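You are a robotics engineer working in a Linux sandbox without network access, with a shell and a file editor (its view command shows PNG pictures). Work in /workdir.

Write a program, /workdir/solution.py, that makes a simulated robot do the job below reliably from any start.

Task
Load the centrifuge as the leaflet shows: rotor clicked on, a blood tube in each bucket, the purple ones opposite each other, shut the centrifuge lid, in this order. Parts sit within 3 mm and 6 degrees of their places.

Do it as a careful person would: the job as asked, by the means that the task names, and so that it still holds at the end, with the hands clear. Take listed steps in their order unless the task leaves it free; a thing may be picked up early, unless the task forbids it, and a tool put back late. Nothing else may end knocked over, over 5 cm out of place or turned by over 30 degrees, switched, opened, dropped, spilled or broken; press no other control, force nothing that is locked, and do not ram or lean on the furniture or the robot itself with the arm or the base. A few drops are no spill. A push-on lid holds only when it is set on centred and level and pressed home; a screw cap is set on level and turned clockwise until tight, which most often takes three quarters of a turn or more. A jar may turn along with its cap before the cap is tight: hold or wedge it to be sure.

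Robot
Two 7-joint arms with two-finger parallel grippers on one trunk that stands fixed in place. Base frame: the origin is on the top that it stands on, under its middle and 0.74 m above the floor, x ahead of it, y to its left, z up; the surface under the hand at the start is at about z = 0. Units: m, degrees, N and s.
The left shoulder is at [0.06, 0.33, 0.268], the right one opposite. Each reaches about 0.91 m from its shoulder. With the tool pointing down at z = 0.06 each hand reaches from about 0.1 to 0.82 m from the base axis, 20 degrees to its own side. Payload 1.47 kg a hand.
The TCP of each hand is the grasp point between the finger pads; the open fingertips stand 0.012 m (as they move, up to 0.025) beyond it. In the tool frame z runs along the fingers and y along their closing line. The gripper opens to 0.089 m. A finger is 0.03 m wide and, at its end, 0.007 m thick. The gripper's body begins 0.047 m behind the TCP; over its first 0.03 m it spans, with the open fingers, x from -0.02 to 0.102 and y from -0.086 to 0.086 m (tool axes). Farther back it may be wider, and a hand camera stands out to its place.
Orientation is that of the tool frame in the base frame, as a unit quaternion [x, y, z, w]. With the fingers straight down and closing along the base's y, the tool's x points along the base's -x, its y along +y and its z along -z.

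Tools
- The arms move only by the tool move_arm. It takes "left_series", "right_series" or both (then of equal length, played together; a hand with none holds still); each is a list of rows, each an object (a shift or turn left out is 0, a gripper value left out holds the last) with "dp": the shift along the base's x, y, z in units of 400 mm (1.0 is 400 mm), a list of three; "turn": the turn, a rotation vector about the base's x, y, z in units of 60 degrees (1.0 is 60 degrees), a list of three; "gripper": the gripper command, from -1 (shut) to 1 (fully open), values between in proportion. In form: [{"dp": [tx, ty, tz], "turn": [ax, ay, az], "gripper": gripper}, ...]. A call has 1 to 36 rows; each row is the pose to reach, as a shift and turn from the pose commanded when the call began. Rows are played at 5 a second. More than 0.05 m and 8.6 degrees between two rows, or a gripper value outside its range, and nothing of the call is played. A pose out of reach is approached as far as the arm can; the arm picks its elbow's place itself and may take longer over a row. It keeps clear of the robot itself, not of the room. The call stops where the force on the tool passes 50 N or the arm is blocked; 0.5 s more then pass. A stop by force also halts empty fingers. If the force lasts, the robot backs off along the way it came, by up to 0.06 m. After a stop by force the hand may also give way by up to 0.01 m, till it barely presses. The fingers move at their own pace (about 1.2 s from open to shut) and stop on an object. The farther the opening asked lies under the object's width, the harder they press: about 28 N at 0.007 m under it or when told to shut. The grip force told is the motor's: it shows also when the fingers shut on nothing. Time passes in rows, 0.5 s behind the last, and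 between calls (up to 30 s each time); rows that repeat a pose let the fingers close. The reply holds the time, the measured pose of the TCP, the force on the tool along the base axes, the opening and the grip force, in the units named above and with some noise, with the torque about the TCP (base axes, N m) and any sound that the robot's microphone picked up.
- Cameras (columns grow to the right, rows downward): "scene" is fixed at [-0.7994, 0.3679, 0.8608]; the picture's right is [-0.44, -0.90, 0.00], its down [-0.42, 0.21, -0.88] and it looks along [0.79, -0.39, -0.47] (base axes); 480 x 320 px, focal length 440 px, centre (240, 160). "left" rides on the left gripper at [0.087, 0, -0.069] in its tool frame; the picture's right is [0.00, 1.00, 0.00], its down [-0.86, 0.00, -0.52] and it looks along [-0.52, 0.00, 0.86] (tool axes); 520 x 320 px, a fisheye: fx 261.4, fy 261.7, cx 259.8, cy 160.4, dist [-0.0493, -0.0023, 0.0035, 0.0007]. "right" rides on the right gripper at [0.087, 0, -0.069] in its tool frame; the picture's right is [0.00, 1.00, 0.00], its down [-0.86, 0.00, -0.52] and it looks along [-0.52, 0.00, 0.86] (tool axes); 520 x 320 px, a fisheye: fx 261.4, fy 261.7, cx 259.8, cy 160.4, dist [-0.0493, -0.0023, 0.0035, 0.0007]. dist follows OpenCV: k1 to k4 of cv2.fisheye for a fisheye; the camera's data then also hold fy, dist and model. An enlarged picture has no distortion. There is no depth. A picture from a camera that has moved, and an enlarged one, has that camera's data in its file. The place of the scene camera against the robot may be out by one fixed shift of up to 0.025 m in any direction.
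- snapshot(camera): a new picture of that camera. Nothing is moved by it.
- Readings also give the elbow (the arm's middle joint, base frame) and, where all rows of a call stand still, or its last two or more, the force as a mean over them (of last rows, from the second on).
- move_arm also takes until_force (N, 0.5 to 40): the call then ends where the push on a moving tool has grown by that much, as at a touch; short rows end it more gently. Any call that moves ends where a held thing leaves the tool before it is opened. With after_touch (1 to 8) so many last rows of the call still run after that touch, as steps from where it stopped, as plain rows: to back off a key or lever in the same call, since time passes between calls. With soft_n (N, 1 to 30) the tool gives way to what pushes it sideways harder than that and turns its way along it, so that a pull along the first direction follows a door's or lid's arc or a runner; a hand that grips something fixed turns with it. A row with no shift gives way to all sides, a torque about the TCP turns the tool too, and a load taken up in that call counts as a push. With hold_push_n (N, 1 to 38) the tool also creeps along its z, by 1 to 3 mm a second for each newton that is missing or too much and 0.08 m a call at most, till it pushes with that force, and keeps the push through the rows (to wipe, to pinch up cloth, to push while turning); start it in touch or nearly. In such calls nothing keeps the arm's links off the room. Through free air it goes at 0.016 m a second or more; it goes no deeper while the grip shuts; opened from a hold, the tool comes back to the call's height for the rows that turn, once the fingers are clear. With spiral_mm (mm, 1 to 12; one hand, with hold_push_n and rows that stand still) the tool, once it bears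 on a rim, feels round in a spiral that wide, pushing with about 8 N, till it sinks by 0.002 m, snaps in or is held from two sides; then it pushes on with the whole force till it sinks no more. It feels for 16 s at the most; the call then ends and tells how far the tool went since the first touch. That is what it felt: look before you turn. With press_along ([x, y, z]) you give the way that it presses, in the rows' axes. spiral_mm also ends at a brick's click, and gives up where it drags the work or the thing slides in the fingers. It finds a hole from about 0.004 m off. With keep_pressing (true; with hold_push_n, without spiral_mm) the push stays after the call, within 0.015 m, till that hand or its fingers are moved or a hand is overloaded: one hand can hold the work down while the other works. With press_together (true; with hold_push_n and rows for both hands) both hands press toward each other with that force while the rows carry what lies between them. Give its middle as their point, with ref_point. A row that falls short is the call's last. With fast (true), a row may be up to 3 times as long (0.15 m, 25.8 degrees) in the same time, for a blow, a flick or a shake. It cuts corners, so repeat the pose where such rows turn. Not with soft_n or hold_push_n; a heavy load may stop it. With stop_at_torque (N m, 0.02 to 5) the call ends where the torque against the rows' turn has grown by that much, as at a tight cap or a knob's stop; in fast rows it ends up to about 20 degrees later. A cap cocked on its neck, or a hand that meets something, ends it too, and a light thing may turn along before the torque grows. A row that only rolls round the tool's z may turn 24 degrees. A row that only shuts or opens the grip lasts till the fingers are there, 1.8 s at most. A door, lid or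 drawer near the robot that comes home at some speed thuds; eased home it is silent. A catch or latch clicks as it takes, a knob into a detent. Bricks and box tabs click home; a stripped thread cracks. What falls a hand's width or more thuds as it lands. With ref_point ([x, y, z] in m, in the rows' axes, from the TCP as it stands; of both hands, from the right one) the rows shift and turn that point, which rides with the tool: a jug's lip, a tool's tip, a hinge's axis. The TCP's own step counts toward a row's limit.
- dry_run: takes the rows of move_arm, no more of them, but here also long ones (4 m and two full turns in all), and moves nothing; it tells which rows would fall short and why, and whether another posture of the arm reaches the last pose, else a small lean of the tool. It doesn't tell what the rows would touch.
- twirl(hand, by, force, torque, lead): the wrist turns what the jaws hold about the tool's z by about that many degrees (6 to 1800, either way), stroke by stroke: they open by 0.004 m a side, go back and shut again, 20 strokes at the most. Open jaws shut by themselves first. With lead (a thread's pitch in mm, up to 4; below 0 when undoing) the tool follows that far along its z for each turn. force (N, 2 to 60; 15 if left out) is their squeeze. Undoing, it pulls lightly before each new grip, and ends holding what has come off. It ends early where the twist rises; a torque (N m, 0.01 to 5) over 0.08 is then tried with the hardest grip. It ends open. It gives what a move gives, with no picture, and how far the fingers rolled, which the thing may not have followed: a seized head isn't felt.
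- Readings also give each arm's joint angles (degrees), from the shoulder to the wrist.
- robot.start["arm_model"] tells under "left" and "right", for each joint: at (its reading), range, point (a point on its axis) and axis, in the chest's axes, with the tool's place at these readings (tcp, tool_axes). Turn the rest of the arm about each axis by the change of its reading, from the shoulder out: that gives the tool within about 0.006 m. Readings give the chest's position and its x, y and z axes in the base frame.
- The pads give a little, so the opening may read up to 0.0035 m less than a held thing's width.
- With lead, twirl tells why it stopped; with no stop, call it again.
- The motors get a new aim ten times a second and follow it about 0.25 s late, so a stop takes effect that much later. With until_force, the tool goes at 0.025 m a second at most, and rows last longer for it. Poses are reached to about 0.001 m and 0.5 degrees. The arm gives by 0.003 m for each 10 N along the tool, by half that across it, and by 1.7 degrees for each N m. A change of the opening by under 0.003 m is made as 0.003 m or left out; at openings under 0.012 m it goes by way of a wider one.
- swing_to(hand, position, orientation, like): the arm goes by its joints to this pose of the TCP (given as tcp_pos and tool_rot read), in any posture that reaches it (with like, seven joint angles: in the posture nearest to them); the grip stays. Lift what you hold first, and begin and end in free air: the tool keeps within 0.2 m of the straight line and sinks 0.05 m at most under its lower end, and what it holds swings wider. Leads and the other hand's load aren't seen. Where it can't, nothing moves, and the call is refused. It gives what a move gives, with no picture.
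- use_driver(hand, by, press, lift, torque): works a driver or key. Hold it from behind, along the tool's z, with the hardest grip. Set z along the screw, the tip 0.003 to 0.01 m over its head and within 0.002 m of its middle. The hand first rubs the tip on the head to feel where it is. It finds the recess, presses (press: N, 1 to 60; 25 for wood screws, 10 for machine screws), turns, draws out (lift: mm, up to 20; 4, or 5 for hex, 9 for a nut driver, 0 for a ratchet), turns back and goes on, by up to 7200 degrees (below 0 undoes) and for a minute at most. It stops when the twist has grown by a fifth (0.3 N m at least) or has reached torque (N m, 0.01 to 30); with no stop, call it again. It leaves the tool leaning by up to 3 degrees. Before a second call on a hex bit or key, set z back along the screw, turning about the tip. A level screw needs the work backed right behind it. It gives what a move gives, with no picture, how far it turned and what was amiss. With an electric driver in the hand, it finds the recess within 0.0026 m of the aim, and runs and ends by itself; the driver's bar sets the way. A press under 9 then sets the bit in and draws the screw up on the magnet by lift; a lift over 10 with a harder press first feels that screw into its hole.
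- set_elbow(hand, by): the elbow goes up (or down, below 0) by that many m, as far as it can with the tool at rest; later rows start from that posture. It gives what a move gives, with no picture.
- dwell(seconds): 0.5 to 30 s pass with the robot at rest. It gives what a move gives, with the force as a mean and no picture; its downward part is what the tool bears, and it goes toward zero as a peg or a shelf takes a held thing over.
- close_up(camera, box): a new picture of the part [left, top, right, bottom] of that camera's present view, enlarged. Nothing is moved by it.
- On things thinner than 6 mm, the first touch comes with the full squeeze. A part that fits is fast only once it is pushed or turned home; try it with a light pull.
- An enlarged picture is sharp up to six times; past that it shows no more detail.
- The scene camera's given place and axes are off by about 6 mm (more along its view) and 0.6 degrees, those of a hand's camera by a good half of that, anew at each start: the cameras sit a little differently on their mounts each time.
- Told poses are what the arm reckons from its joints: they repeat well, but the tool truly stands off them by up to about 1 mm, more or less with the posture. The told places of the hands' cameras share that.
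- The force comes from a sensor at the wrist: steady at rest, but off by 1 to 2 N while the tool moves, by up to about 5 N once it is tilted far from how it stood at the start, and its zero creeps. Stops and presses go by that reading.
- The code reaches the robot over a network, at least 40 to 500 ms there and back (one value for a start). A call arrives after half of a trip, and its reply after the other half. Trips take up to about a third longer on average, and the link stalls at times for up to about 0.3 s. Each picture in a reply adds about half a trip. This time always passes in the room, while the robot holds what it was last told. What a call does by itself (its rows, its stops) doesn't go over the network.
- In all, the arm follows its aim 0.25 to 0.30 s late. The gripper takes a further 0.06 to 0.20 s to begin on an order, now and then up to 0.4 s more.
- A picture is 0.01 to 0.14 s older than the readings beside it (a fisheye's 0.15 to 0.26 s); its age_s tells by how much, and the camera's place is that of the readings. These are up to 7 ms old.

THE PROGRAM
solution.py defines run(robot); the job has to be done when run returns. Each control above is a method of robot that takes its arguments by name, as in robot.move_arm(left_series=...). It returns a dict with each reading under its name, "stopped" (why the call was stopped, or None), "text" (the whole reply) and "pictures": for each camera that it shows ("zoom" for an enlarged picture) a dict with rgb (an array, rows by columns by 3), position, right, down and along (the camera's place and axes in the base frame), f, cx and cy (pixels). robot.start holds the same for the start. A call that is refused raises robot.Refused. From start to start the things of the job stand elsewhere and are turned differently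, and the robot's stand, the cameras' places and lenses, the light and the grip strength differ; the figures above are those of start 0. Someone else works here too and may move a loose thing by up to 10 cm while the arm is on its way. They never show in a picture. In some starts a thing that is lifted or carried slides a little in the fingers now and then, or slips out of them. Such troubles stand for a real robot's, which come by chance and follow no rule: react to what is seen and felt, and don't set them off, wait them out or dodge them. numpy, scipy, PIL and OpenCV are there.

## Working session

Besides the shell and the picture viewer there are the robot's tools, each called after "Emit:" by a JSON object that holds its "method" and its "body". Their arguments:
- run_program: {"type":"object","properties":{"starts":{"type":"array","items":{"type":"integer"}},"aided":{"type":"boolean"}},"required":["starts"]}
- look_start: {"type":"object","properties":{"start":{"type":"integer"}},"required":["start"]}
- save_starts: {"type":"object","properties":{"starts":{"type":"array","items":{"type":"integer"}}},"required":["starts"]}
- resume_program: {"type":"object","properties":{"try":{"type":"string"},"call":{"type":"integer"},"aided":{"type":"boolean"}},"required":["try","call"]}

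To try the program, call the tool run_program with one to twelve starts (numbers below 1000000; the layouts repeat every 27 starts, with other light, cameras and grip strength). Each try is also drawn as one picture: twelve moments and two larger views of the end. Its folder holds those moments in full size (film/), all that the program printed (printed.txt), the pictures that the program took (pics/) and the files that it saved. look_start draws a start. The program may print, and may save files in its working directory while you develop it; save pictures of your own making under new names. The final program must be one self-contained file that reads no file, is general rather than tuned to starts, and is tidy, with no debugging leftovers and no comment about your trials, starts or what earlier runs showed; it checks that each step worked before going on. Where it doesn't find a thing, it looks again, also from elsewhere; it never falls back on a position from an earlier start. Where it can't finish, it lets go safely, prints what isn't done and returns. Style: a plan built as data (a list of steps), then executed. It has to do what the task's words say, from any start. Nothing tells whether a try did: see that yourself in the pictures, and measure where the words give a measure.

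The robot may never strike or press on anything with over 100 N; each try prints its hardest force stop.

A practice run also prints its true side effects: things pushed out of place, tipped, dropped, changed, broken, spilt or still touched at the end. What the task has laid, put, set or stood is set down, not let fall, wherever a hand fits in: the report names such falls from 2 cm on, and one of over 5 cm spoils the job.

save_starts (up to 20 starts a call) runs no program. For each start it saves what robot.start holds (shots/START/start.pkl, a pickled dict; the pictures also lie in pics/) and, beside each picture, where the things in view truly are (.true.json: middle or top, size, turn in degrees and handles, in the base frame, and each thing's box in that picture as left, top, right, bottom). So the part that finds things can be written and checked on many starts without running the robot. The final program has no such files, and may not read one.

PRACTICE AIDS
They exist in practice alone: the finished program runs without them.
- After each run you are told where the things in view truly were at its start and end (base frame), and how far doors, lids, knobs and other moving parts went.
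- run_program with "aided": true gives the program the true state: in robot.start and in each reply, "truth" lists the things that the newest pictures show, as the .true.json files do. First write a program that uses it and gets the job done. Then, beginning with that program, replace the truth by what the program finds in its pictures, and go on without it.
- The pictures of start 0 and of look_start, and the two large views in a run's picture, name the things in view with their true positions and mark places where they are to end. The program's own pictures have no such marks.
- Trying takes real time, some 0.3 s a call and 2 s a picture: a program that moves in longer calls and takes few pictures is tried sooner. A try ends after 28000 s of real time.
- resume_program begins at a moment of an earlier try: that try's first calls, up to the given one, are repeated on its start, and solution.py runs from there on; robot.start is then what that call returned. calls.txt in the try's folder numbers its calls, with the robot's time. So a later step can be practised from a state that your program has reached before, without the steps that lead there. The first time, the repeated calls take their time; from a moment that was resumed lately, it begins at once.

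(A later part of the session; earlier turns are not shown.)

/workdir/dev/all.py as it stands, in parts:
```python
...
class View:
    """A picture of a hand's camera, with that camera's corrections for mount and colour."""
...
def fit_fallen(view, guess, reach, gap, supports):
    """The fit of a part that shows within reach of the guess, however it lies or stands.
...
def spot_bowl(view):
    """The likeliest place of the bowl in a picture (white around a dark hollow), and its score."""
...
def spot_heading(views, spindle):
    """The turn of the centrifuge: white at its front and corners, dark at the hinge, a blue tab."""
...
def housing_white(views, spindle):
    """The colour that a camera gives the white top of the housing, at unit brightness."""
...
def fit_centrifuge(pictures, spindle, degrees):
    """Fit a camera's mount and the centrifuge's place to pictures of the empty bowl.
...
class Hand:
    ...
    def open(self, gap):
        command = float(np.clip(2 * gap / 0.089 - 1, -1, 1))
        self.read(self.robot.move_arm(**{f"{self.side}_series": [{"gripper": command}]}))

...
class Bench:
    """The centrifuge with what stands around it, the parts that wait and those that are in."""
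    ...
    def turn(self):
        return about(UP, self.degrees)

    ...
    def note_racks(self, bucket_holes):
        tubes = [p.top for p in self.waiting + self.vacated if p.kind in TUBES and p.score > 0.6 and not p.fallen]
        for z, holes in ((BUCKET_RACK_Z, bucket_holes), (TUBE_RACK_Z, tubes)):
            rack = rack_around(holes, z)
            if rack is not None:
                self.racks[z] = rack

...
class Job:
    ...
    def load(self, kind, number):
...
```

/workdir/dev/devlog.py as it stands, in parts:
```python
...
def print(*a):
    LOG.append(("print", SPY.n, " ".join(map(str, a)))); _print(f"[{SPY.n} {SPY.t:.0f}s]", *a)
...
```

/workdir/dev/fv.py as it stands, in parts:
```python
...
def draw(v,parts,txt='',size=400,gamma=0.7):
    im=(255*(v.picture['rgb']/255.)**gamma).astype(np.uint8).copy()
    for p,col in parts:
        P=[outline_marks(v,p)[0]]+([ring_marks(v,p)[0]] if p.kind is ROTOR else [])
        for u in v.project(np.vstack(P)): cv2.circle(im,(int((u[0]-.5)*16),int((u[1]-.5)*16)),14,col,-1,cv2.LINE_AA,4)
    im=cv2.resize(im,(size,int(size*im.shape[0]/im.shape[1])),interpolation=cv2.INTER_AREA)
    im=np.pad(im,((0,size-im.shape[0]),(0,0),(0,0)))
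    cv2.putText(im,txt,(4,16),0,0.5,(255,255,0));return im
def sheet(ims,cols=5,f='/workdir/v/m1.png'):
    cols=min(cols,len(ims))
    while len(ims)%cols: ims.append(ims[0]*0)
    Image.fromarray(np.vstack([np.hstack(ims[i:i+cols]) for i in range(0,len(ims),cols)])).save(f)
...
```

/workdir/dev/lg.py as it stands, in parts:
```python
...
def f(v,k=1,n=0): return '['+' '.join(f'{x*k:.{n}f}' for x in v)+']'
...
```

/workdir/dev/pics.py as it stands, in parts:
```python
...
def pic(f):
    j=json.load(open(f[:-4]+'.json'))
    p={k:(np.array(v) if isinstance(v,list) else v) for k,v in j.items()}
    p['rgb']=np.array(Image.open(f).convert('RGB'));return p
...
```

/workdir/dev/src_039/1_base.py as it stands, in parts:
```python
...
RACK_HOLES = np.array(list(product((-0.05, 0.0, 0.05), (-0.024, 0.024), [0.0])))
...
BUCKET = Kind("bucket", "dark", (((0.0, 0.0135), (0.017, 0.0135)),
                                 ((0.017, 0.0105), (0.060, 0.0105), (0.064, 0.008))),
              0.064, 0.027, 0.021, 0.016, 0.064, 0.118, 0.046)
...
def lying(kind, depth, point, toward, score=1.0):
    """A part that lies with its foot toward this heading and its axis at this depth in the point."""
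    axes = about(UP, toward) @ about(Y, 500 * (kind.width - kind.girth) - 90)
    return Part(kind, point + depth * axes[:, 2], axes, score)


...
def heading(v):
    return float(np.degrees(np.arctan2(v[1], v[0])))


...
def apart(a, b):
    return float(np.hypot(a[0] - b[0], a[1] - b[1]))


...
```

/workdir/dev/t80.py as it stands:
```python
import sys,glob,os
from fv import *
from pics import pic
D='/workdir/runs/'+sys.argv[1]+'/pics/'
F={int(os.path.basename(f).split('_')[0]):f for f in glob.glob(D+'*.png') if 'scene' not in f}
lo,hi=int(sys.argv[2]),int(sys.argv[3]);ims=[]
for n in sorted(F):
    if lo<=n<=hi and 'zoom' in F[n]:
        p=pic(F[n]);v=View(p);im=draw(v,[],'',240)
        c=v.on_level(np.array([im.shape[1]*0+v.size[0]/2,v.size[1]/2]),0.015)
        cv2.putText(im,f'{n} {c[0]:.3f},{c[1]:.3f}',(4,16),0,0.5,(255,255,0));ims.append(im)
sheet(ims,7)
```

View /workdir/v/m1.png

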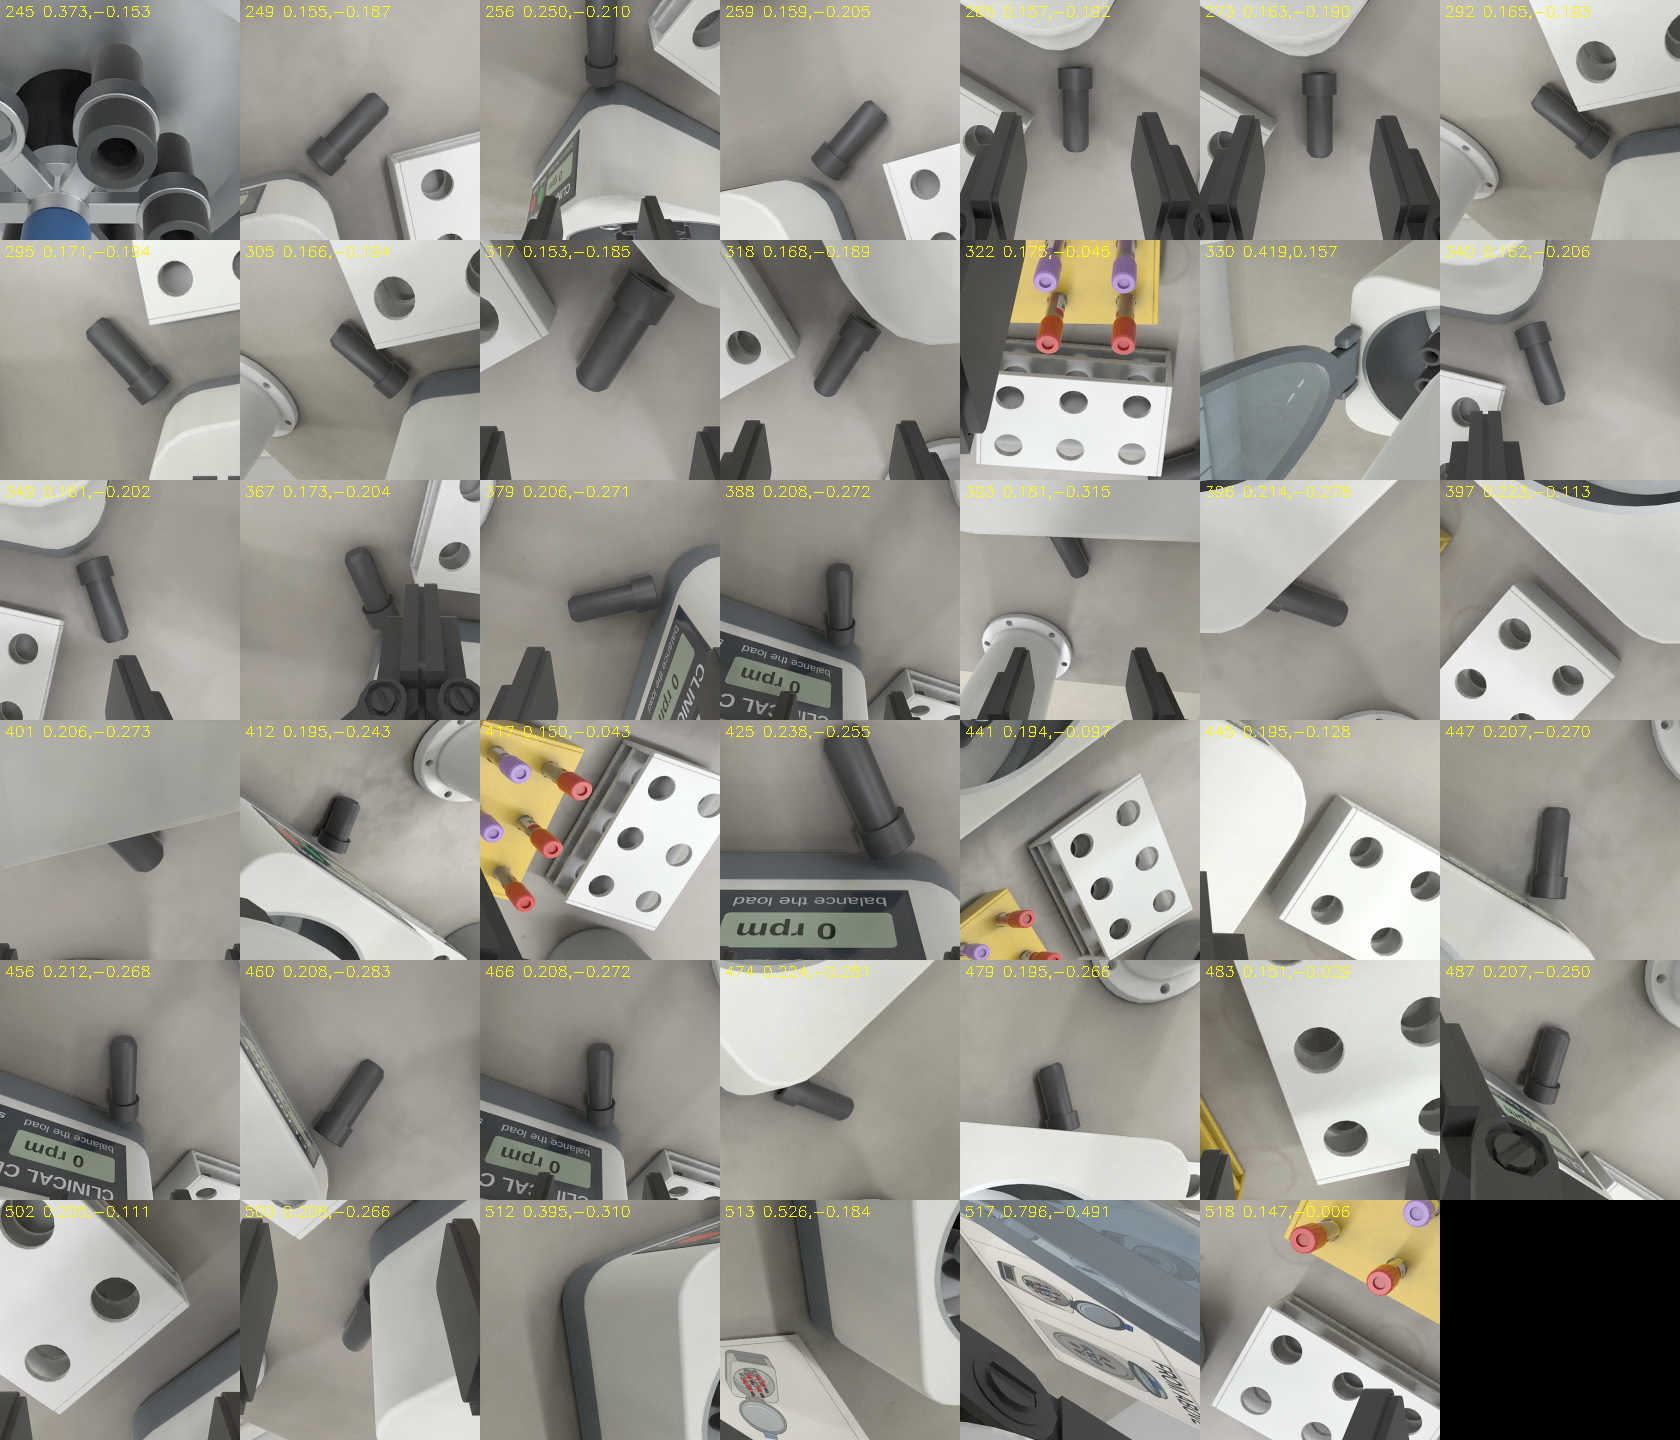

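```bash
cd /workdir/dev; python3 t80.py 039_start297019 521 800; cat src/6_ways.py; cat t49.py
```

```text
# ---------------------------------------------------------------- choosing postures
TAB_GRIP_REACH = 0.247
LID_ANGLES = np.linspace(LID_OPEN, 0.0, 6)


@dataclass(frozen=True)
class Grips:
    """The ways of holding the tool that are tried together."""
    yaw_step: float
    leans: tuple         # about the closing line
    rolls: tuple         # across it: a bucket tips along in part as the fingers shut
    offsets: tuple       # of the pads from the part's head: toward the camera, or along it if it lies
    rise: float          # of the pads above their usual place
    retreats: tuple      # how far the part is lifted, and then drawn back along the tool
    swivels: tuple       # of the elbow
    play: float          # of the open fingers, as a share of the usual; none if they stay shut
    floor: float         # the height that the hand keeps above
    least_room: float
    highest_cost: float

    def gap(self, kind):
        return kind.width + self.play * (0.018 if kind in TUBES else 0.026) if self.play else 0.0


USUAL = Grips(yaw_step=15.0, leans=(0, 8, -8, 18, -18, 30, -30), rolls=(0,), offsets=(0.0,), rise=0.0,
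              retreats=((0.05, 0.05),), swivels=(0, -0.5, 0.5, -1, 1), play=1.0, floor=LOW_THINGS_Z,
              least_room=0.012, highest_cost=14.0)
AWKWARD = Grips(yaw_step=7.5, leans=(0, -6, -12, 12, -20, 20, -28, 35, -36, -45, 50, 65), rolls=(0, -7, 7, -15, 15),
                offsets=(0.0, -0.006, 0.006, -0.01, 0.01), rise=0.003, retreats=((0.05, 0.05), (0.015, 0.11)),
                swivels=(0, -0.5, 0.5, -1, 1, -2.4, 2.4, -2.9, 2.9), play=0.55, floor=0.0,
                least_room=0.005, highest_cost=np.inf)
RAISING = replace(AWKWARD, leans=(25, 35, 45, 15, 55, 65), rolls=(0, -10, 10), offsets=(0.0,), play=0.7, floor=-0.005)
SHIFTING = replace(RAISING, leans=(0, 15, -15, 30, -30, 45, -45), offsets=(0.0, 0.027, 0.04, 0.052, 0.064))
PUSHING = replace(RAISING, play=0, least_room=0.002)


@dataclass
class Way:
    """A short run of tool poses, the postures that reach them and what speaks against it."""
    hand: Hand = None
    cost: float = np.inf
    places: np.ndarray = None
    turns: np.ndarray = None
    postures: np.ndarray = None
    goal: Part = None        # the part that it leads to, or the place for the load
    grips: Grips = USUAL

    def __bool__(self):
        return bool(np.isfinite(self.cost))


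def cheapest(ways):
    return min(ways, key=lambda way: way.cost, default=Way())


def best_way(hand, spaces, places, turns, extra=0.0, shunned=(), grips=USUAL, goal=None):
    """The best of several runs of poses (run, pose), each pose judged in its own space.

    Runs with the camera on a shunned side, or near a pose that the robot refused, count as worse.
    """
    def crowding(rooms):
        return 60 * np.maximum(0, 0.05 - rooms) + 200 * np.maximum(0, 0.014 - rooms)

    linkage = hand.linkage
    room = np.min([space.hand_room(places[:, k], turns[:, k]) for k, space in enumerate(spaces)], 0)
    costs = extra + crowding(room) + sum(2 * np.maximum(turns[:, 0, :, 0] @ side, 0) ** 2 for side in shunned)
    for place, turn in zip(*linkage.tool(hand.barred)):
        unlike = (((places - place) / 0.012) ** 2).sum(2) + (((turns - turn) / 0.4) ** 2).sum((2, 3))
        costs += 12 * np.exp(-unlike.min(1))
    runs = [run for run in np.argsort(costs) if room[run] > grips.least_room][:120]
    runs, swivels = np.repeat(runs, len(grips.swivels)).astype(int), np.tile(grips.swivels, len(runs))
    postures, rooms = np.zeros((len(runs), len(spaces), 7)), np.ones(len(runs))
    alive = np.arange(len(runs))
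    for k, space in enumerate(spaces):
        if len(alive):
            seed = postures[alive, k - 1] if k else None
            q, holds = linkage.solve(places[runs[alive], k], turns[runs[alive], k], swivels[alive], seed)
            postures[alive, k], alive = q, alive[holds]
        if len(alive):
            rooms[alive] = np.minimum(rooms[alive], space.clearances(postures[alive, k])[:, 0])
            alive = alive[rooms[alive] > grips.least_room]
    if not len(alive):
        return Way()
    q, runs = postures[alive], runs[alive]
    slack = np.minimum(q - linkage.limits[:, 0], linkage.limits[:, 1] - q).min((1, 2))
    straight_wrist = np.maximum(0, 0.3 - np.abs(q[:, :, 5]).min(1))
    effort = np.abs(q[:, 0] - hand.posture) @ [0.1, 0.1, 0.1, 0.1, 0.2, 0.1, 0.15]
    costs = (costs[runs] + 1.2 * np.abs(swivels[alive]) + crowding(rooms[alive])
             + 3 * np.maximum(0, 0.25 - slack) + 3 * straight_wrist + effort)
    best = costs.argmin()
    return Way(hand, float(costs[best]), places[runs[best]], turns[runs[best]], q[best], goal, grips)


def grip_pose(part, turn):
    """Where the TCP is when the pads lie on the part with the tool turned like this."""
    pads = part.at(part.kind.grip_depth - PAD_BACK)
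    return pads - (fingertip(part.kind.width) - PAD_BACK) * turn[..., 2]


def in_tool_frame(part, place, turn):
    return part.carried(-turn.T @ place, turn.T)


def gripped(part, place, turn):
    """The part in the tool's frame, once the pads have centred it and lined it up with them."""
    load, depth = in_tool_frame(part, place, turn), part.kind.grip_depth - PAD_BACK
    axis = unit(load.axes[:, 2] * [1, 0, 1])
    tip = Rotation.align_vectors([axis], [load.axes[:, 2]])[0].as_matrix()
    return replace(load, top=load.at(depth) * [1, 0, 1] + depth * axis, axes=tip @ load.axes)


def narrow_gap(kind):
    return kind.width + (0.02 if kind is ROTOR else 0.011)


def runs_to_standing(part, lean, grips):
    """Places (over, near, at, lifted, drawn back, clear), tool turns and costs for taking an upright part."""
    kind = part.kind
    tries = product(np.arange(0, 360, grips.yaw_step), grips.rolls if kind is BUCKET else (0,), grips.offsets,
                    ((0.09, 0.05),) if kind in TUBES else grips.retreats)
    yaws, rolls, offsets, lifts, backs = np.array([np.hstack(row) for row in tries]).T
    tilt = Rotation.align_vectors([part.axes[:, 2]], [UP])[0].as_matrix()
    turns = np.array([tilt @ tool_down(yaw, lean) @ about(X, roll) for yaw, roll in zip(yaws, rolls)])
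    at = grip_pose(part, turns) + offsets[:, None] * compass(yaws) + grips.rise * UP
    near, lift = at - backs[:, None] * turns[:, :, 2], np.outer(lifts, UP)
    over = level(near, np.maximum(near[:, 2], 0.135))
    clear = level(near, np.maximum(near[:, 2] + lifts, at[:, 2] + 0.11))
    costs = (rolls / 7) ** 2 + (offsets / 0.006) ** 2 + 1.5 * (lifts < 0.05)
    return np.stack([over, near, at, at + lift, near + lift, clear], 1), turns, costs


def runs_to_lying(part, lean, grips):
    """The same for a lying part, with the fingers leaning toward its foot and all but touching its support."""
    kind, toward = part.kind, heading(-part.axes[:, 2])
    tries = product((1, -1), grips.rolls, grips.offsets, grips.retreats)
    sides, rolls, offsets, lifts, backs = np.array(
        [np.hstack(row) for row in tries if row[0] * lean >= -30 and row[2] < kind.length - 0.018]).T
    turns = np.array([about(part.axes[:, 2], roll) @ tool_down(toward + 90 * (1 - side), side * lean)
                      for side, roll in zip(sides, rolls)])
    depths = 0.009 + offsets + 0.012 * np.clip(lean / 35, -1, 1)
    corner_z = part.top[2] - min(kind.width / 2 - 0.002, 0.009)
    tip_z = corner_z + np.abs(turns[:, 2, :2]) @ [0.015, grips.gap(kind) / 2 + 0.007]
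    at = level(part.at(depths[:, None]), tip_z) - fingertip(kind.width) * turns[:, :, 2]
    near = at + np.outer(lifts, UP)
    back = near - (backs - 0.05)[:, None] * turns[:, :, 2]
    over, clear = (level(back, np.maximum(back[:, 2], z)) for z in (0.135, 0.2))
    return np.stack([over, near, at, near, back, clear], 1), turns, np.abs(rolls) / 5 + (lifts < 0.05)


def runs_to_push(shoves, space, count=15000):
    """The same for shut fingers that go down behind a part and slide along the bench, tried at random slants."""
    chance = np.random.default_rng(0)
    picks = chance.integers(len(shoves), size=count)
    starts, ends, costs = (np.array(column)[picks] for column in zip(*shoves))
    slants, asides = chance.uniform([0, -40, -40], [360, 40, 40], (count, 3)), chance.uniform(-1, 1, (count, 1))
    turns = tool_down(0) @ Rotation.from_euler("ZYX", slants, degrees=True).as_matrix()
    across, tip = np.cross(UP, unit(ends - starts)), turns[:, :, :2] * [0.015, 0.007]
    aside = asides * across * np.abs(across[:, None] @ tip).sum(2)
    low = level(np.linspace(starts, ends, 4) + aside, 0.002 + np.abs(tip[:, 2]).sum(1)) - fingertip(0) * turns[:, :, 2]
    places = np.stack([level(low[0], 0.135), level(low[0], 0.07), *low, level(low[-1], 0.16)], 1)
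    roomy = np.argsort(-np.minimum(space.hand_room(low[0], turns), 0.03) + 0.002 * costs)[:1500]
    return places[roomy], turns[roomy], (costs + 3 * asides[:, 0] ** 2 + np.abs(slants[:, 1:]).sum(1) / 30)[roomy]


def way_to_take(hand, space, part, runs, grips, extra, shunned):
    """The best of the runs to a part, from where the camera sees it, and away with it."""
    places, turns, costs = runs
    spaces, plainest = [space] * places.shape[1], costs.argmin()
    cramped = replace(space, precise=False).hand_room(places[:, 0], turns) < 0.015
    places[cramped, 0] += 0.02 * UP
    if part.upright and grips is not PUSHING:
        spaces[-1] = replace(space, gap=part.kind.width, load=gripped(part, places[plainest, 2], turns[plainest]))
    eyes = places[:, 0] + turns @ CAMERA_PLACE
    hidden = distance_to(space.prisms, np.linspace(part.top + 0.01 * UP, eyes, 25, axis=1)).min(1) < 0.008
    return best_way(hand, spaces, places, np.repeat(turns[:, None], len(spaces), 1),
                    extra + costs + 5 * hidden, shunned, grips, part)


def by_the_head(load):
    """Whether the fingers leave the part free below its head."""
    depth = (load.top - fingertip(load.kind.width) * UP) @ load.axes[:, 2]
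    return depth < load.kind.grip_depth + 0.012


def way_to_seat(hand, space, load, seat, clear_z, shunned):
    """With the load's foot at a clear height, half way down, and with the load in its place."""
    spins = np.arange(0, 360, 60.0 if seat.kind is ROTOR else USUAL.yaw_step)
    turns = np.array([seat.axes @ about(UP, spin) @ load.axes.T for spin in spins])
    at = seat.top - turns @ load.top
    rise = (clear_z + seat.kind.length - seat.top[2]) * UP
    places = np.stack([at + rise, at + rise / 2, at], 1)
    steep = np.maximum(np.degrees(np.arccos(np.clip(-turns[:, 2, 2], -1, 1))) - 45, 0) / 8
    return best_way(hand, [space] * 3, places, np.repeat(turns[:, None], 3, 1), steep, shunned, goal=seat)


def way_to_shut(hand, spaces, bench):
    """Over the open lid's tab, then with the tab between the pads at each of the lid's angles."""
    places, turns, extra = [], [], []
    for side in (-90, 90):
        for first in (0, 20, -20, 40, -40):
            for last in (0, 15, -15, 30, -30):
                run = [tool_down(bench.degrees + side, lean) for lean in np.linspace(first, last, len(LID_ANGLES))]
                at = [tab_grip(bench, angle, turn) for angle, turn in zip(LID_ANGLES, run)]
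                places.append([at[0] - 0.06 * run[0][:, 2], *at, at[-1] + 0.09 * UP])
                turns.append([run[0], *run, run[-1]])
                extra.append((abs(first) + 2 * abs(last)) / 40)
    return best_way(hand, [spaces[0], *spaces, spaces[-1]], np.array(places), np.array(turns), np.array(extra))


def tab_grip(bench, angle, turn):
    return bench.tab(angle, TAB_GRIP_REACH) - (fingertip(TAB_WIDTH) - 0.007) * turn[:, 2]


def rolls_over(hand, space, target):
    """Postures that differ by the last joint alone, with the fingers pointing at the target."""
    linkage = hand.linkage
    outward, rolls = heading(target - linkage.shoulder), np.radians(np.linspace(-135, 135, 13))
    tries = np.array([(lean, aside, distance, swivel) for lean in (0, 12, 25, 40, 55) for aside in (0, -40, 40)
                      for distance in (0.1, 0.14, 0.2) for swivel in USUAL.swivels if lean or not aside])
    turns = np.array([tool_down(outward + aside, lean) for lean, aside, _, _ in tries])
    q, holds = linkage.solve(target - tries[:, 2:3] * turns[:, :, 2], turns, tries[:, 3])
    sweeps = np.repeat(q[holds, None], len(rolls), 1)
    sweeps[:, :, 6] = rolls if hand.posture[6] < 0 else -rolls
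    rooms = np.array([space.clearance(sweep).min() for sweep in sweeps])
    if not (rooms > 0.02).any():
        return None
    costs = np.abs(tries[holds]) @ [0.04, 0.005, 10, 1] + 80 * np.maximum(0, 0.04 - rooms) + 100 * (rooms <= 0.02)
    return sweeps[costs.argmin(), ::4]


def raised_postures(hand, count=900):
    """A spread of postures in which the arm stands tall and takes up little room."""
    chance = np.random.default_rng(0)
    q = np.tile(np.clip(hand.posture, -2.8, 2.8), (count, 1))
    q[:, 0] += chance.normal(0, 1.1, count)
    q[:, 1:5] = chance.uniform([-0.7, -0.9, 0.7, 0.0], [0.8, 0.9, 1.6, 0.0], (count, 4))
    q[:, 5] = np.pi - q[:, 1] - q[:, 3] - chance.uniform(0, 0.7, count)
    return q[hand.linkage.within_limits(q)]


def legs(linkage, start, goal):
    """The straight way of the joints, cut into legs on which the tool keeps near the chord."""
    places = linkage.tool(np.linspace(start, goal, 9))[0]
    astray = np.linalg.norm(places - np.linspace(places[0], places[-1], 9), axis=1).max()
    dip = places[[0, -1], 2].min() - places[:, 2].min()
    if astray < 0.09 and dip < 0.025 and np.abs(goal - start).max() < 3.3:
        return [goal]
    return legs(linkage, start, (start + goal) / 2) + legs(linkage, (start + goal) / 2, goal)


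"""planning of recoveries"""
from mock import *
def setup(s,kind):
    d=vis.start(s);c,r,b=vis.cframe(s);c=c+0.012*b;T=vis.truth(s)
    job=Job(Mock(d));fake(job);B=job.bench=Bench(c,heading(r));B.rotor_degrees=B.degrees
    for hand in job.hands:
        if rolls_over(hand,job.far_space(hand,job.column(job.other(hand))),c+RIM_Z*UP) is not None: hand.spindle=c
    job.last_hand=job.hands[0]
    P=[Part(k,level(t['centre'],k.rest_z),np.eye(3),1.0) for t in T for k in [{'rotor':ROTOR,'bucket':BUCKET,'blood tube':RED}.get(t['name'])] if k and t['tilt']<10]
    P.sort(key=lambda p:p.kind is not ROTOR)
    if kind is BUCKET: B.vacated=[p for p in P if p.kind is not RED];B.waiting=[p for p in P if p.kind is RED]
    else: tubes=[p for p in P if p.kind is RED];B.vacated=[p for p in P if p not in tubes[:2]];B.waiting=[replace(p,kind=PURPLE) for p in tubes[:2]]
    B.seated=[B.seat(ROTOR,0,c)]+[B.seat(BUCKET,n,c) for n in range(5 if kind is BUCKET else 6)]+([B.seat(RED,n,c) for n in(1,2,4)] if kind is RED else [])
    def nosearch(*a): raise Trouble('unreachable')
    job.search=nosearch
    return job,P
def recover(job,part):
    B=job.bench;B.waiting.append(part);out=[];k=part.kind
    try:
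        for _ in range(4):
            w=job.choose(k,5);h=w.hand;h.gap=w.grips.gap(k);job.approach(h,w.postures);B.waiting.remove(w.goal);h.gap=k.width
            h.load=gripped(w.goal,w.places[2],w.turns[2]);put(h,w.postures[-1])
            out.append(f"{h.side[0]}{'U' if w.grips is USUAL else 'A' if w.grips is AWKWARD else 'R' if w.grips is RAISING else 'S'}{lean_of(w.turns[0])}:{w.cost:.0f}")
            v=job.plan_seating(h,h.load,5);done=bool(v);v=v or job.plan_standing(h,h.load) or job.plan_laying(h,h.load)
            out.append(('seat' if done else 'stand' if v.goal.upright else 'lay')+str(lean_of(v.turns[0])))
            job.approach(h,v.postures);h.load=None;put(h,v.postures[0])
            if done: break
            B.waiting.append(v.goal)
    except Trouble as e: out.append('!!'+str(e))
    return ' '.join(out)
if __name__=='__main__':
    if sys.argv[1]=='26':
      for toward in (26,206):
        job,P=setup(26,BUCKET);t0=time.time()
        print(toward,recover(job,lying(BUCKET,0.032,np.array([-0.077,0.299,0.012]),toward)),f'{time.time()-t0:.0f}s',flush=True)
    rng=np.random.default_rng(int(sys.argv[1]))
    for s in range(int(sys.argv[1])%2,27,2):
        for kind in (BUCKET,RED):
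            job,P=setup(s,kind);B=job.bench
            while 1:
                src=rng.choice([p for p in P if p.kind is kind]);m=src.top+rng.uniform()*(B.spindle-src.top)+rng.normal(0,0.05,3)
                part=lying(kind,kind.length/2,level(m,(kind.width+kind.girth)/4),rng.uniform(0,360))
                if distance_to(B.close_by(None,-1)+B.housing(),part.spine).min()>kind.width/2: break
            t0=time.time();print(s,kind.name[:3],np.round(distance_to(B.housing(),part.spine[[0,-1]]),2),np.round(distance_to(B.close_by(None,-1),part.spine[[0,3,-1]]),2),recover(job,part),f'{time.time()-t0:.0f}s',flush=True)
```

View /workdir/v/m1.png

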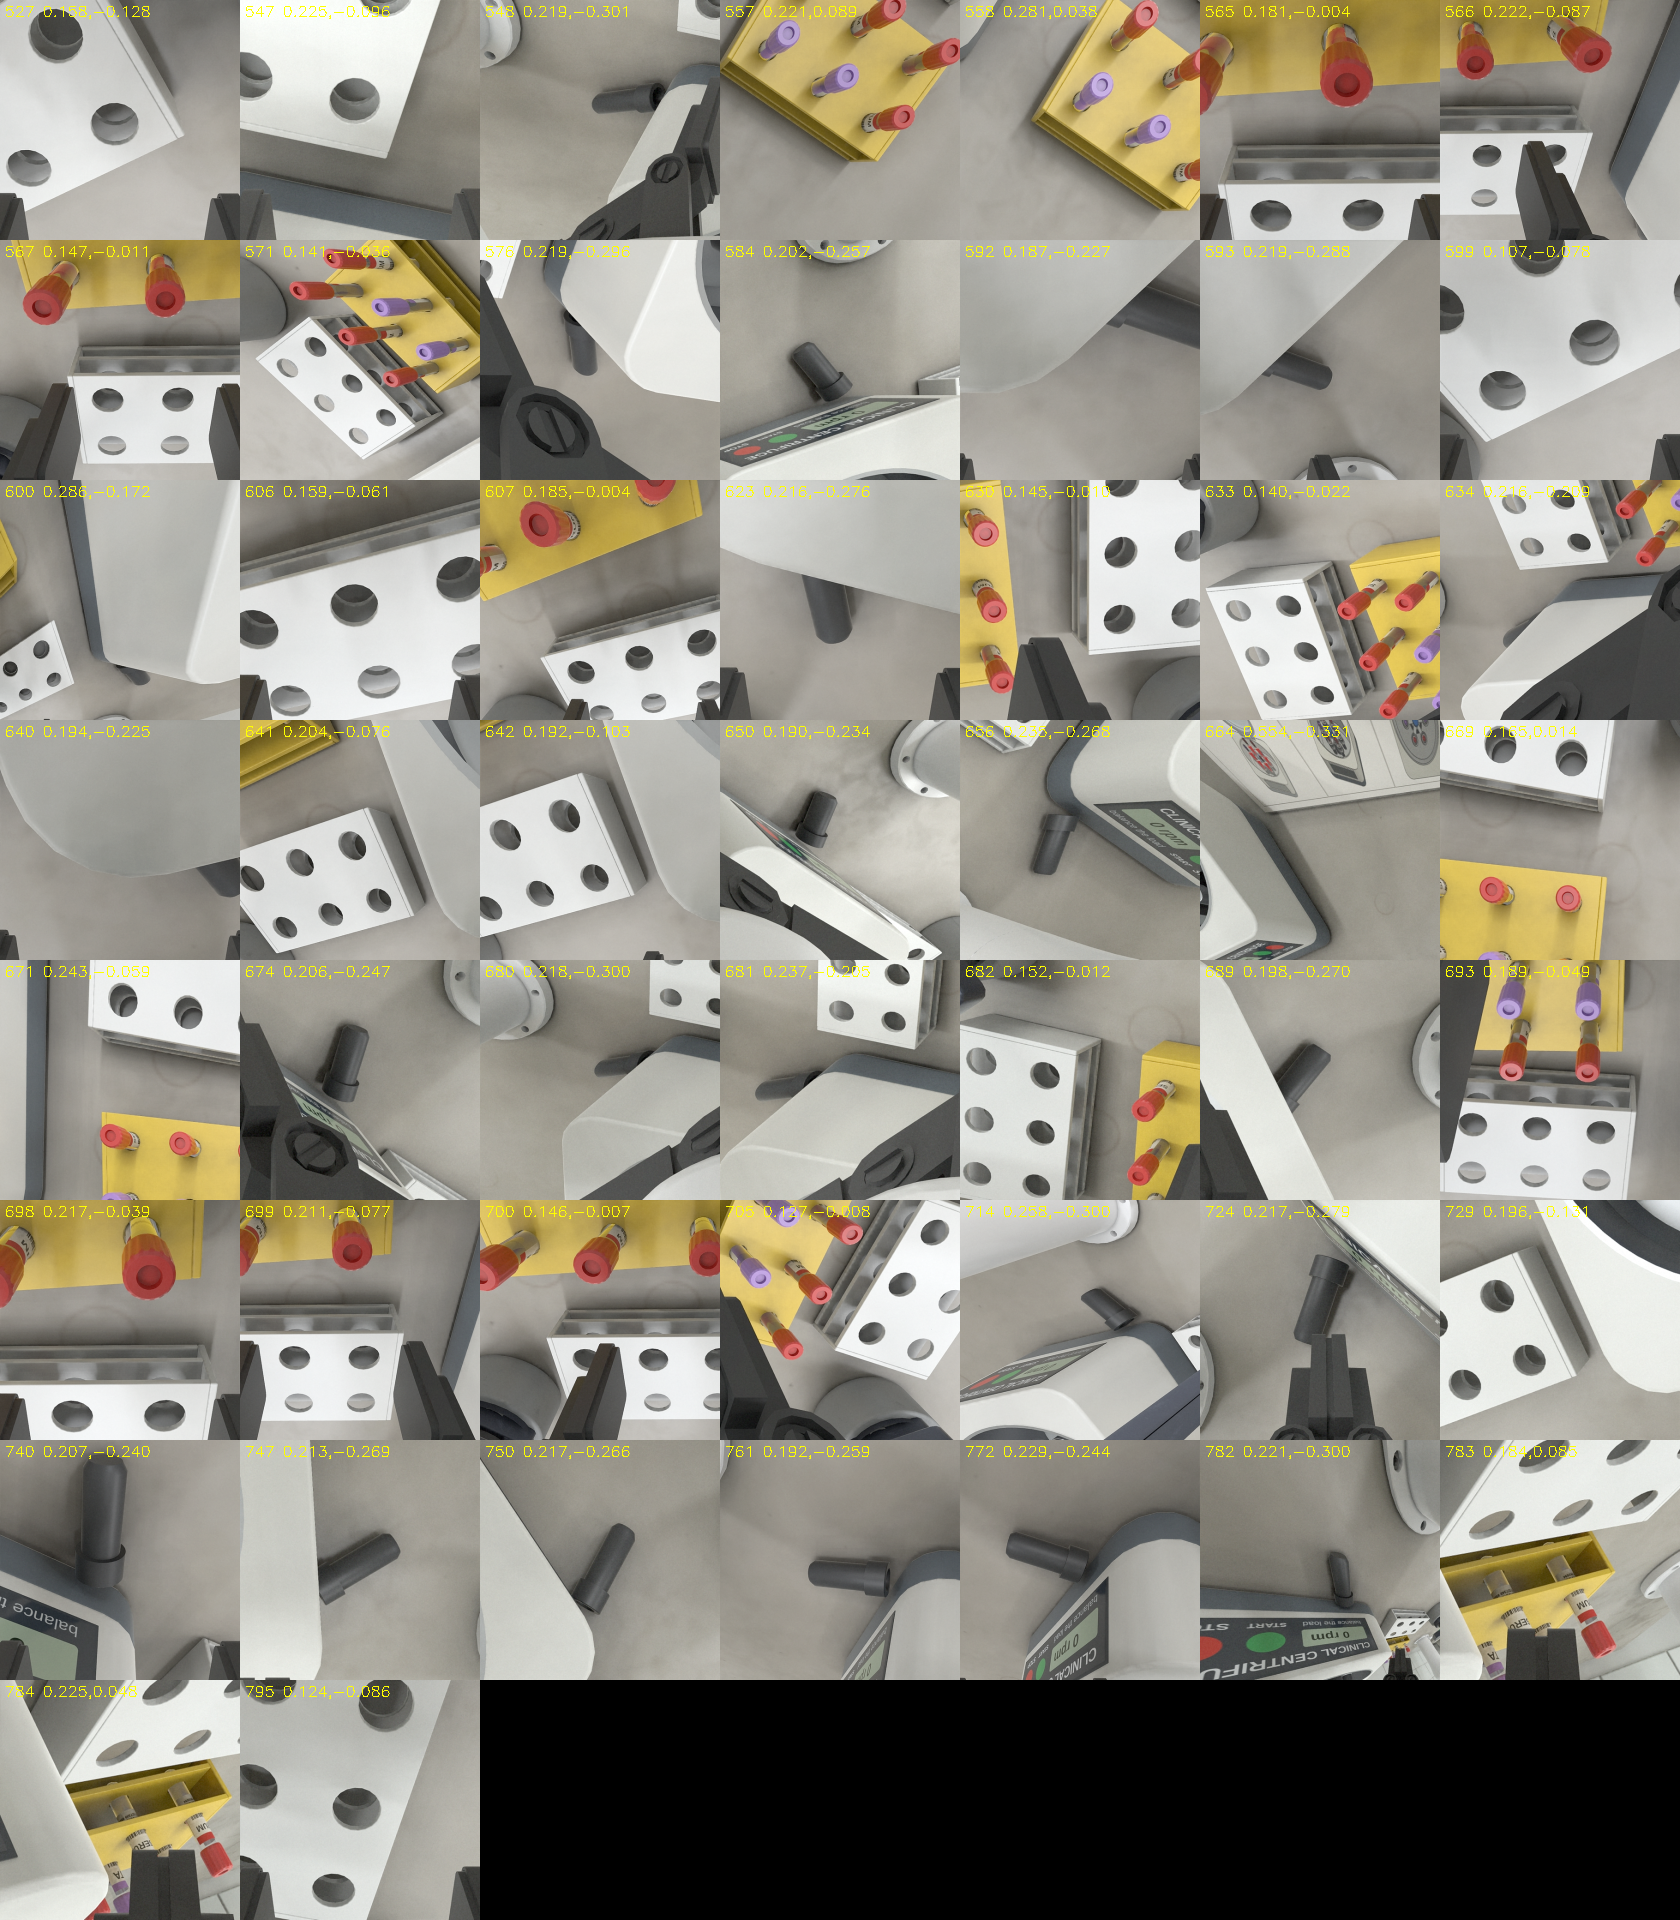

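```bash
cd /workdir/dev; cat > t81.py <<'E'
import sys,glob,os,pickle,time
from fv import *
from pics import pic
RUN=sys.argv[1] if len(sys.argv)>1 and sys.argv[1][0]=='0' else '039_start297019'
D='/workdir/runs/'+RUN+'/pics/'
F={int(os.path.basename(f).split('_')[0]):f for f in glob.glob(D+'*.png') if not os.path.basename(f).startswith('000')}
N=sorted(F)
def side(n):
    m=max([k for k in N if k<=n and 'zoom' not in F[k]],default=None)
    return os.path.basename(F[m])[:-4].split('_')[1]
cf=f'/tmp/cal_{RUN}.pkl'
if not os.path.exists(cf):
    vs=[View(pic(D+f'000_{s}.png')) for s in('left','right')]
    sp,sc=max((spot_bowl(v) for v in vs),key=lambda f:f[1]);dg=spot_heading(vs,sp);cal={}
    order=sorted(('left','right'),key=lambda s:apart(np.array([0.06,0.33 if s=='left' else -0.33,0]),sp))
    for s,ns in zip(order,(N[:4],N[4:8])):
        P=[pic(F[n]) for n in ns];fix,s2,d2,sh=fit_centrifuge(P,sp,dg);cal[s]=(fix,housing_white([View(p,fix) for p in P],s2),s2,d2);print(s,s2,d2,sh)
        if len(cal)==1: sp,dg=s2,d2
    pickle.dump((cal,sp,dg),open(cf,'wb'))
cal,SP,DG=pickle.load(open(cf,'rb'))
def view(n): c=cal[side(n)];return View(pic(F[n]),c[0],c[1])
def bench():
    B=Bench(SP,DG);c=B.spindle+B.turn@[-0.245,-0.090,0];B.note_racks(c+RACK_HOLES@B.turn.T);return B
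if __name__=='__main__':
    B=bench();ims=[]
    G=lying(BUCKET,0.032,np.array([0.207,-0.272,0.012]),-110)
    for n in (379,388,412,425,447,456,460,466,479,487,548,584,650,656,674,714,724,740,747,750,761,772,782,393,396,474,689,623):
        v=view(n);t0=time.time();s,sh=fit_fallen(v,G,0.04,0.05,B.supports)
        print(n,side(n),s and (np.round(s.top,3),round(heading(-s.axes[:,2])),s.upright,s.fallen),round(sh,2),round(time.time()-t0,1),flush=True)
        ims.append(draw(v,[(s,(0,255,0))] if s else [],f'{n} {sh:.2f}',240))
    sheet(ims,7)
E
python3 t81.py; sed -n 1,186p src/1_base.py | grep -n "fallen\|upright\|same_as\|def " 
```

```text
right [ 0.38698503 -0.18026134  0.        ] -46.07968116112145 0.8592692828146143
left [ 0.38531899 -0.1793115   0.        ] -45.925971364238045 0.8507670850767085
379 left (array([ 0.223, -0.234,  0.014]), -110, np.False_, np.True_) 0.63 0.5
388 left (array([ 0.204, -0.303,  0.095]), 114, np.True_, np.True_) 0.58 1.4
412 right (array([ 0.221, -0.292,  0.013]), 62, np.False_, np.True_) 0.49 0.6
425 left (array([ 0.208, -0.27 ,  0.086]), 60, np.True_, np.True_) 0.41 1.1
447 right (array([ 0.226, -0.236,  0.014]), -110, np.False_, np.True_) 0.64 0.8
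456 left (array([ 0.205, -0.304,  0.104]), 131, np.True_, np.True_) 0.46 1.5
460 left (array([ 0.223, -0.235,  0.014]), -110, np.False_, np.True_) 0.67 0.9
466 left (array([ 0.205, -0.303,  0.095]), 122, np.True_, np.True_) 0.5 1.3
479 right (array([ 0.236, -0.236,  0.014]), -113, np.False_, np.True_) 0.33 0.3
487 right (array([ 0.239, -0.241,  0.013]), -112, np.False_, np.True_) 0.42 0.9
548 right (array([ 0.222, -0.236,  0.013]), -111, np.False_, np.True_) 0.44 1.0
584 right (array([ 0.249, -0.222,  0.014]), -116, np.False_, np.True_) 0.37 0.6
650 right (array([ 0.225, -0.301,  0.014]), 75, np.False_, np.True_) 0.46 0.7
656 right (array([ 0.219, -0.24 ,  0.014]), -111, np.False_, np.True_) 0.55 0.4
674 right (array([ 0.232, -0.236,  0.014]), -104, np.False_, np.True_) 0.42 0.8
714 left (array([ 0.223, -0.245,  0.013]), -110, np.False_, np.True_) 0.65 0.7
724 right (array([ 0.252, -0.274,  0.121]), -43, np.True_, np.True_) 0.49 1.6
740 left (array([ 0.214, -0.282,  0.071]), -139, np.True_, np.False_) 0.43 1.0
747 right (array([ 0.227, -0.233,  0.014]), -110, np.False_, np.True_) 0.54 0.5
750 right (array([ 0.225, -0.236,  0.013]), -110, np.False_, np.True_) 0.63 0.6
761 left (array([ 0.223, -0.234,  0.014]), -110, np.False_, np.True_) 0.57 0.4
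772 left (array([ 0.24 , -0.247,  0.014]), -127, np.False_, np.True_) 0.63 0.6
782 right None 0.0 0.8
393 left None 0.0 0.4
396 left (array([ 0.223, -0.233,  0.014]), -110, np.False_, np.True_) 0.47 0.3
474 right (array([ 0.223, -0.234,  0.014]), -111, np.False_, np.True_) 0.49 0.4
689 right (array([ 0.224, -0.23 ,  0.014]), -95, np.False_, np.True_) 0.25 0.4
623 left None 0.0 0.2
54:    def tinted_length(self):
58:def tube_kind(colour):
81:    def at(self, depth):
84:    def carried(self, shift, turn):
87:    def same_as(self, other):
91:    def upright(self):
95:    def fallen(self):
99:    def spine(self):
103:def lying(kind, depth, point, toward, score=1.0):
120:def unit(v):
124:def about(axis, degrees):
128:def heading(v):
132:def compass(degrees):
137:def wrap(angle, period=360.0):
141:def level(point, z):
145:def apart(a, b):
149:def tool_down(yaw, lean=0.0):
154:def fingertip(gap):
159:def prism(centre, half, corner=0.0, axes=np.eye(3), hole=-1.0):
160:    """An obstacle: a box with round upright corners, perhaps with a round hole through it."""
164:def rod(a, b, radius):
170:def distance_to(prisms, points):
179:    def join(a, b):
```

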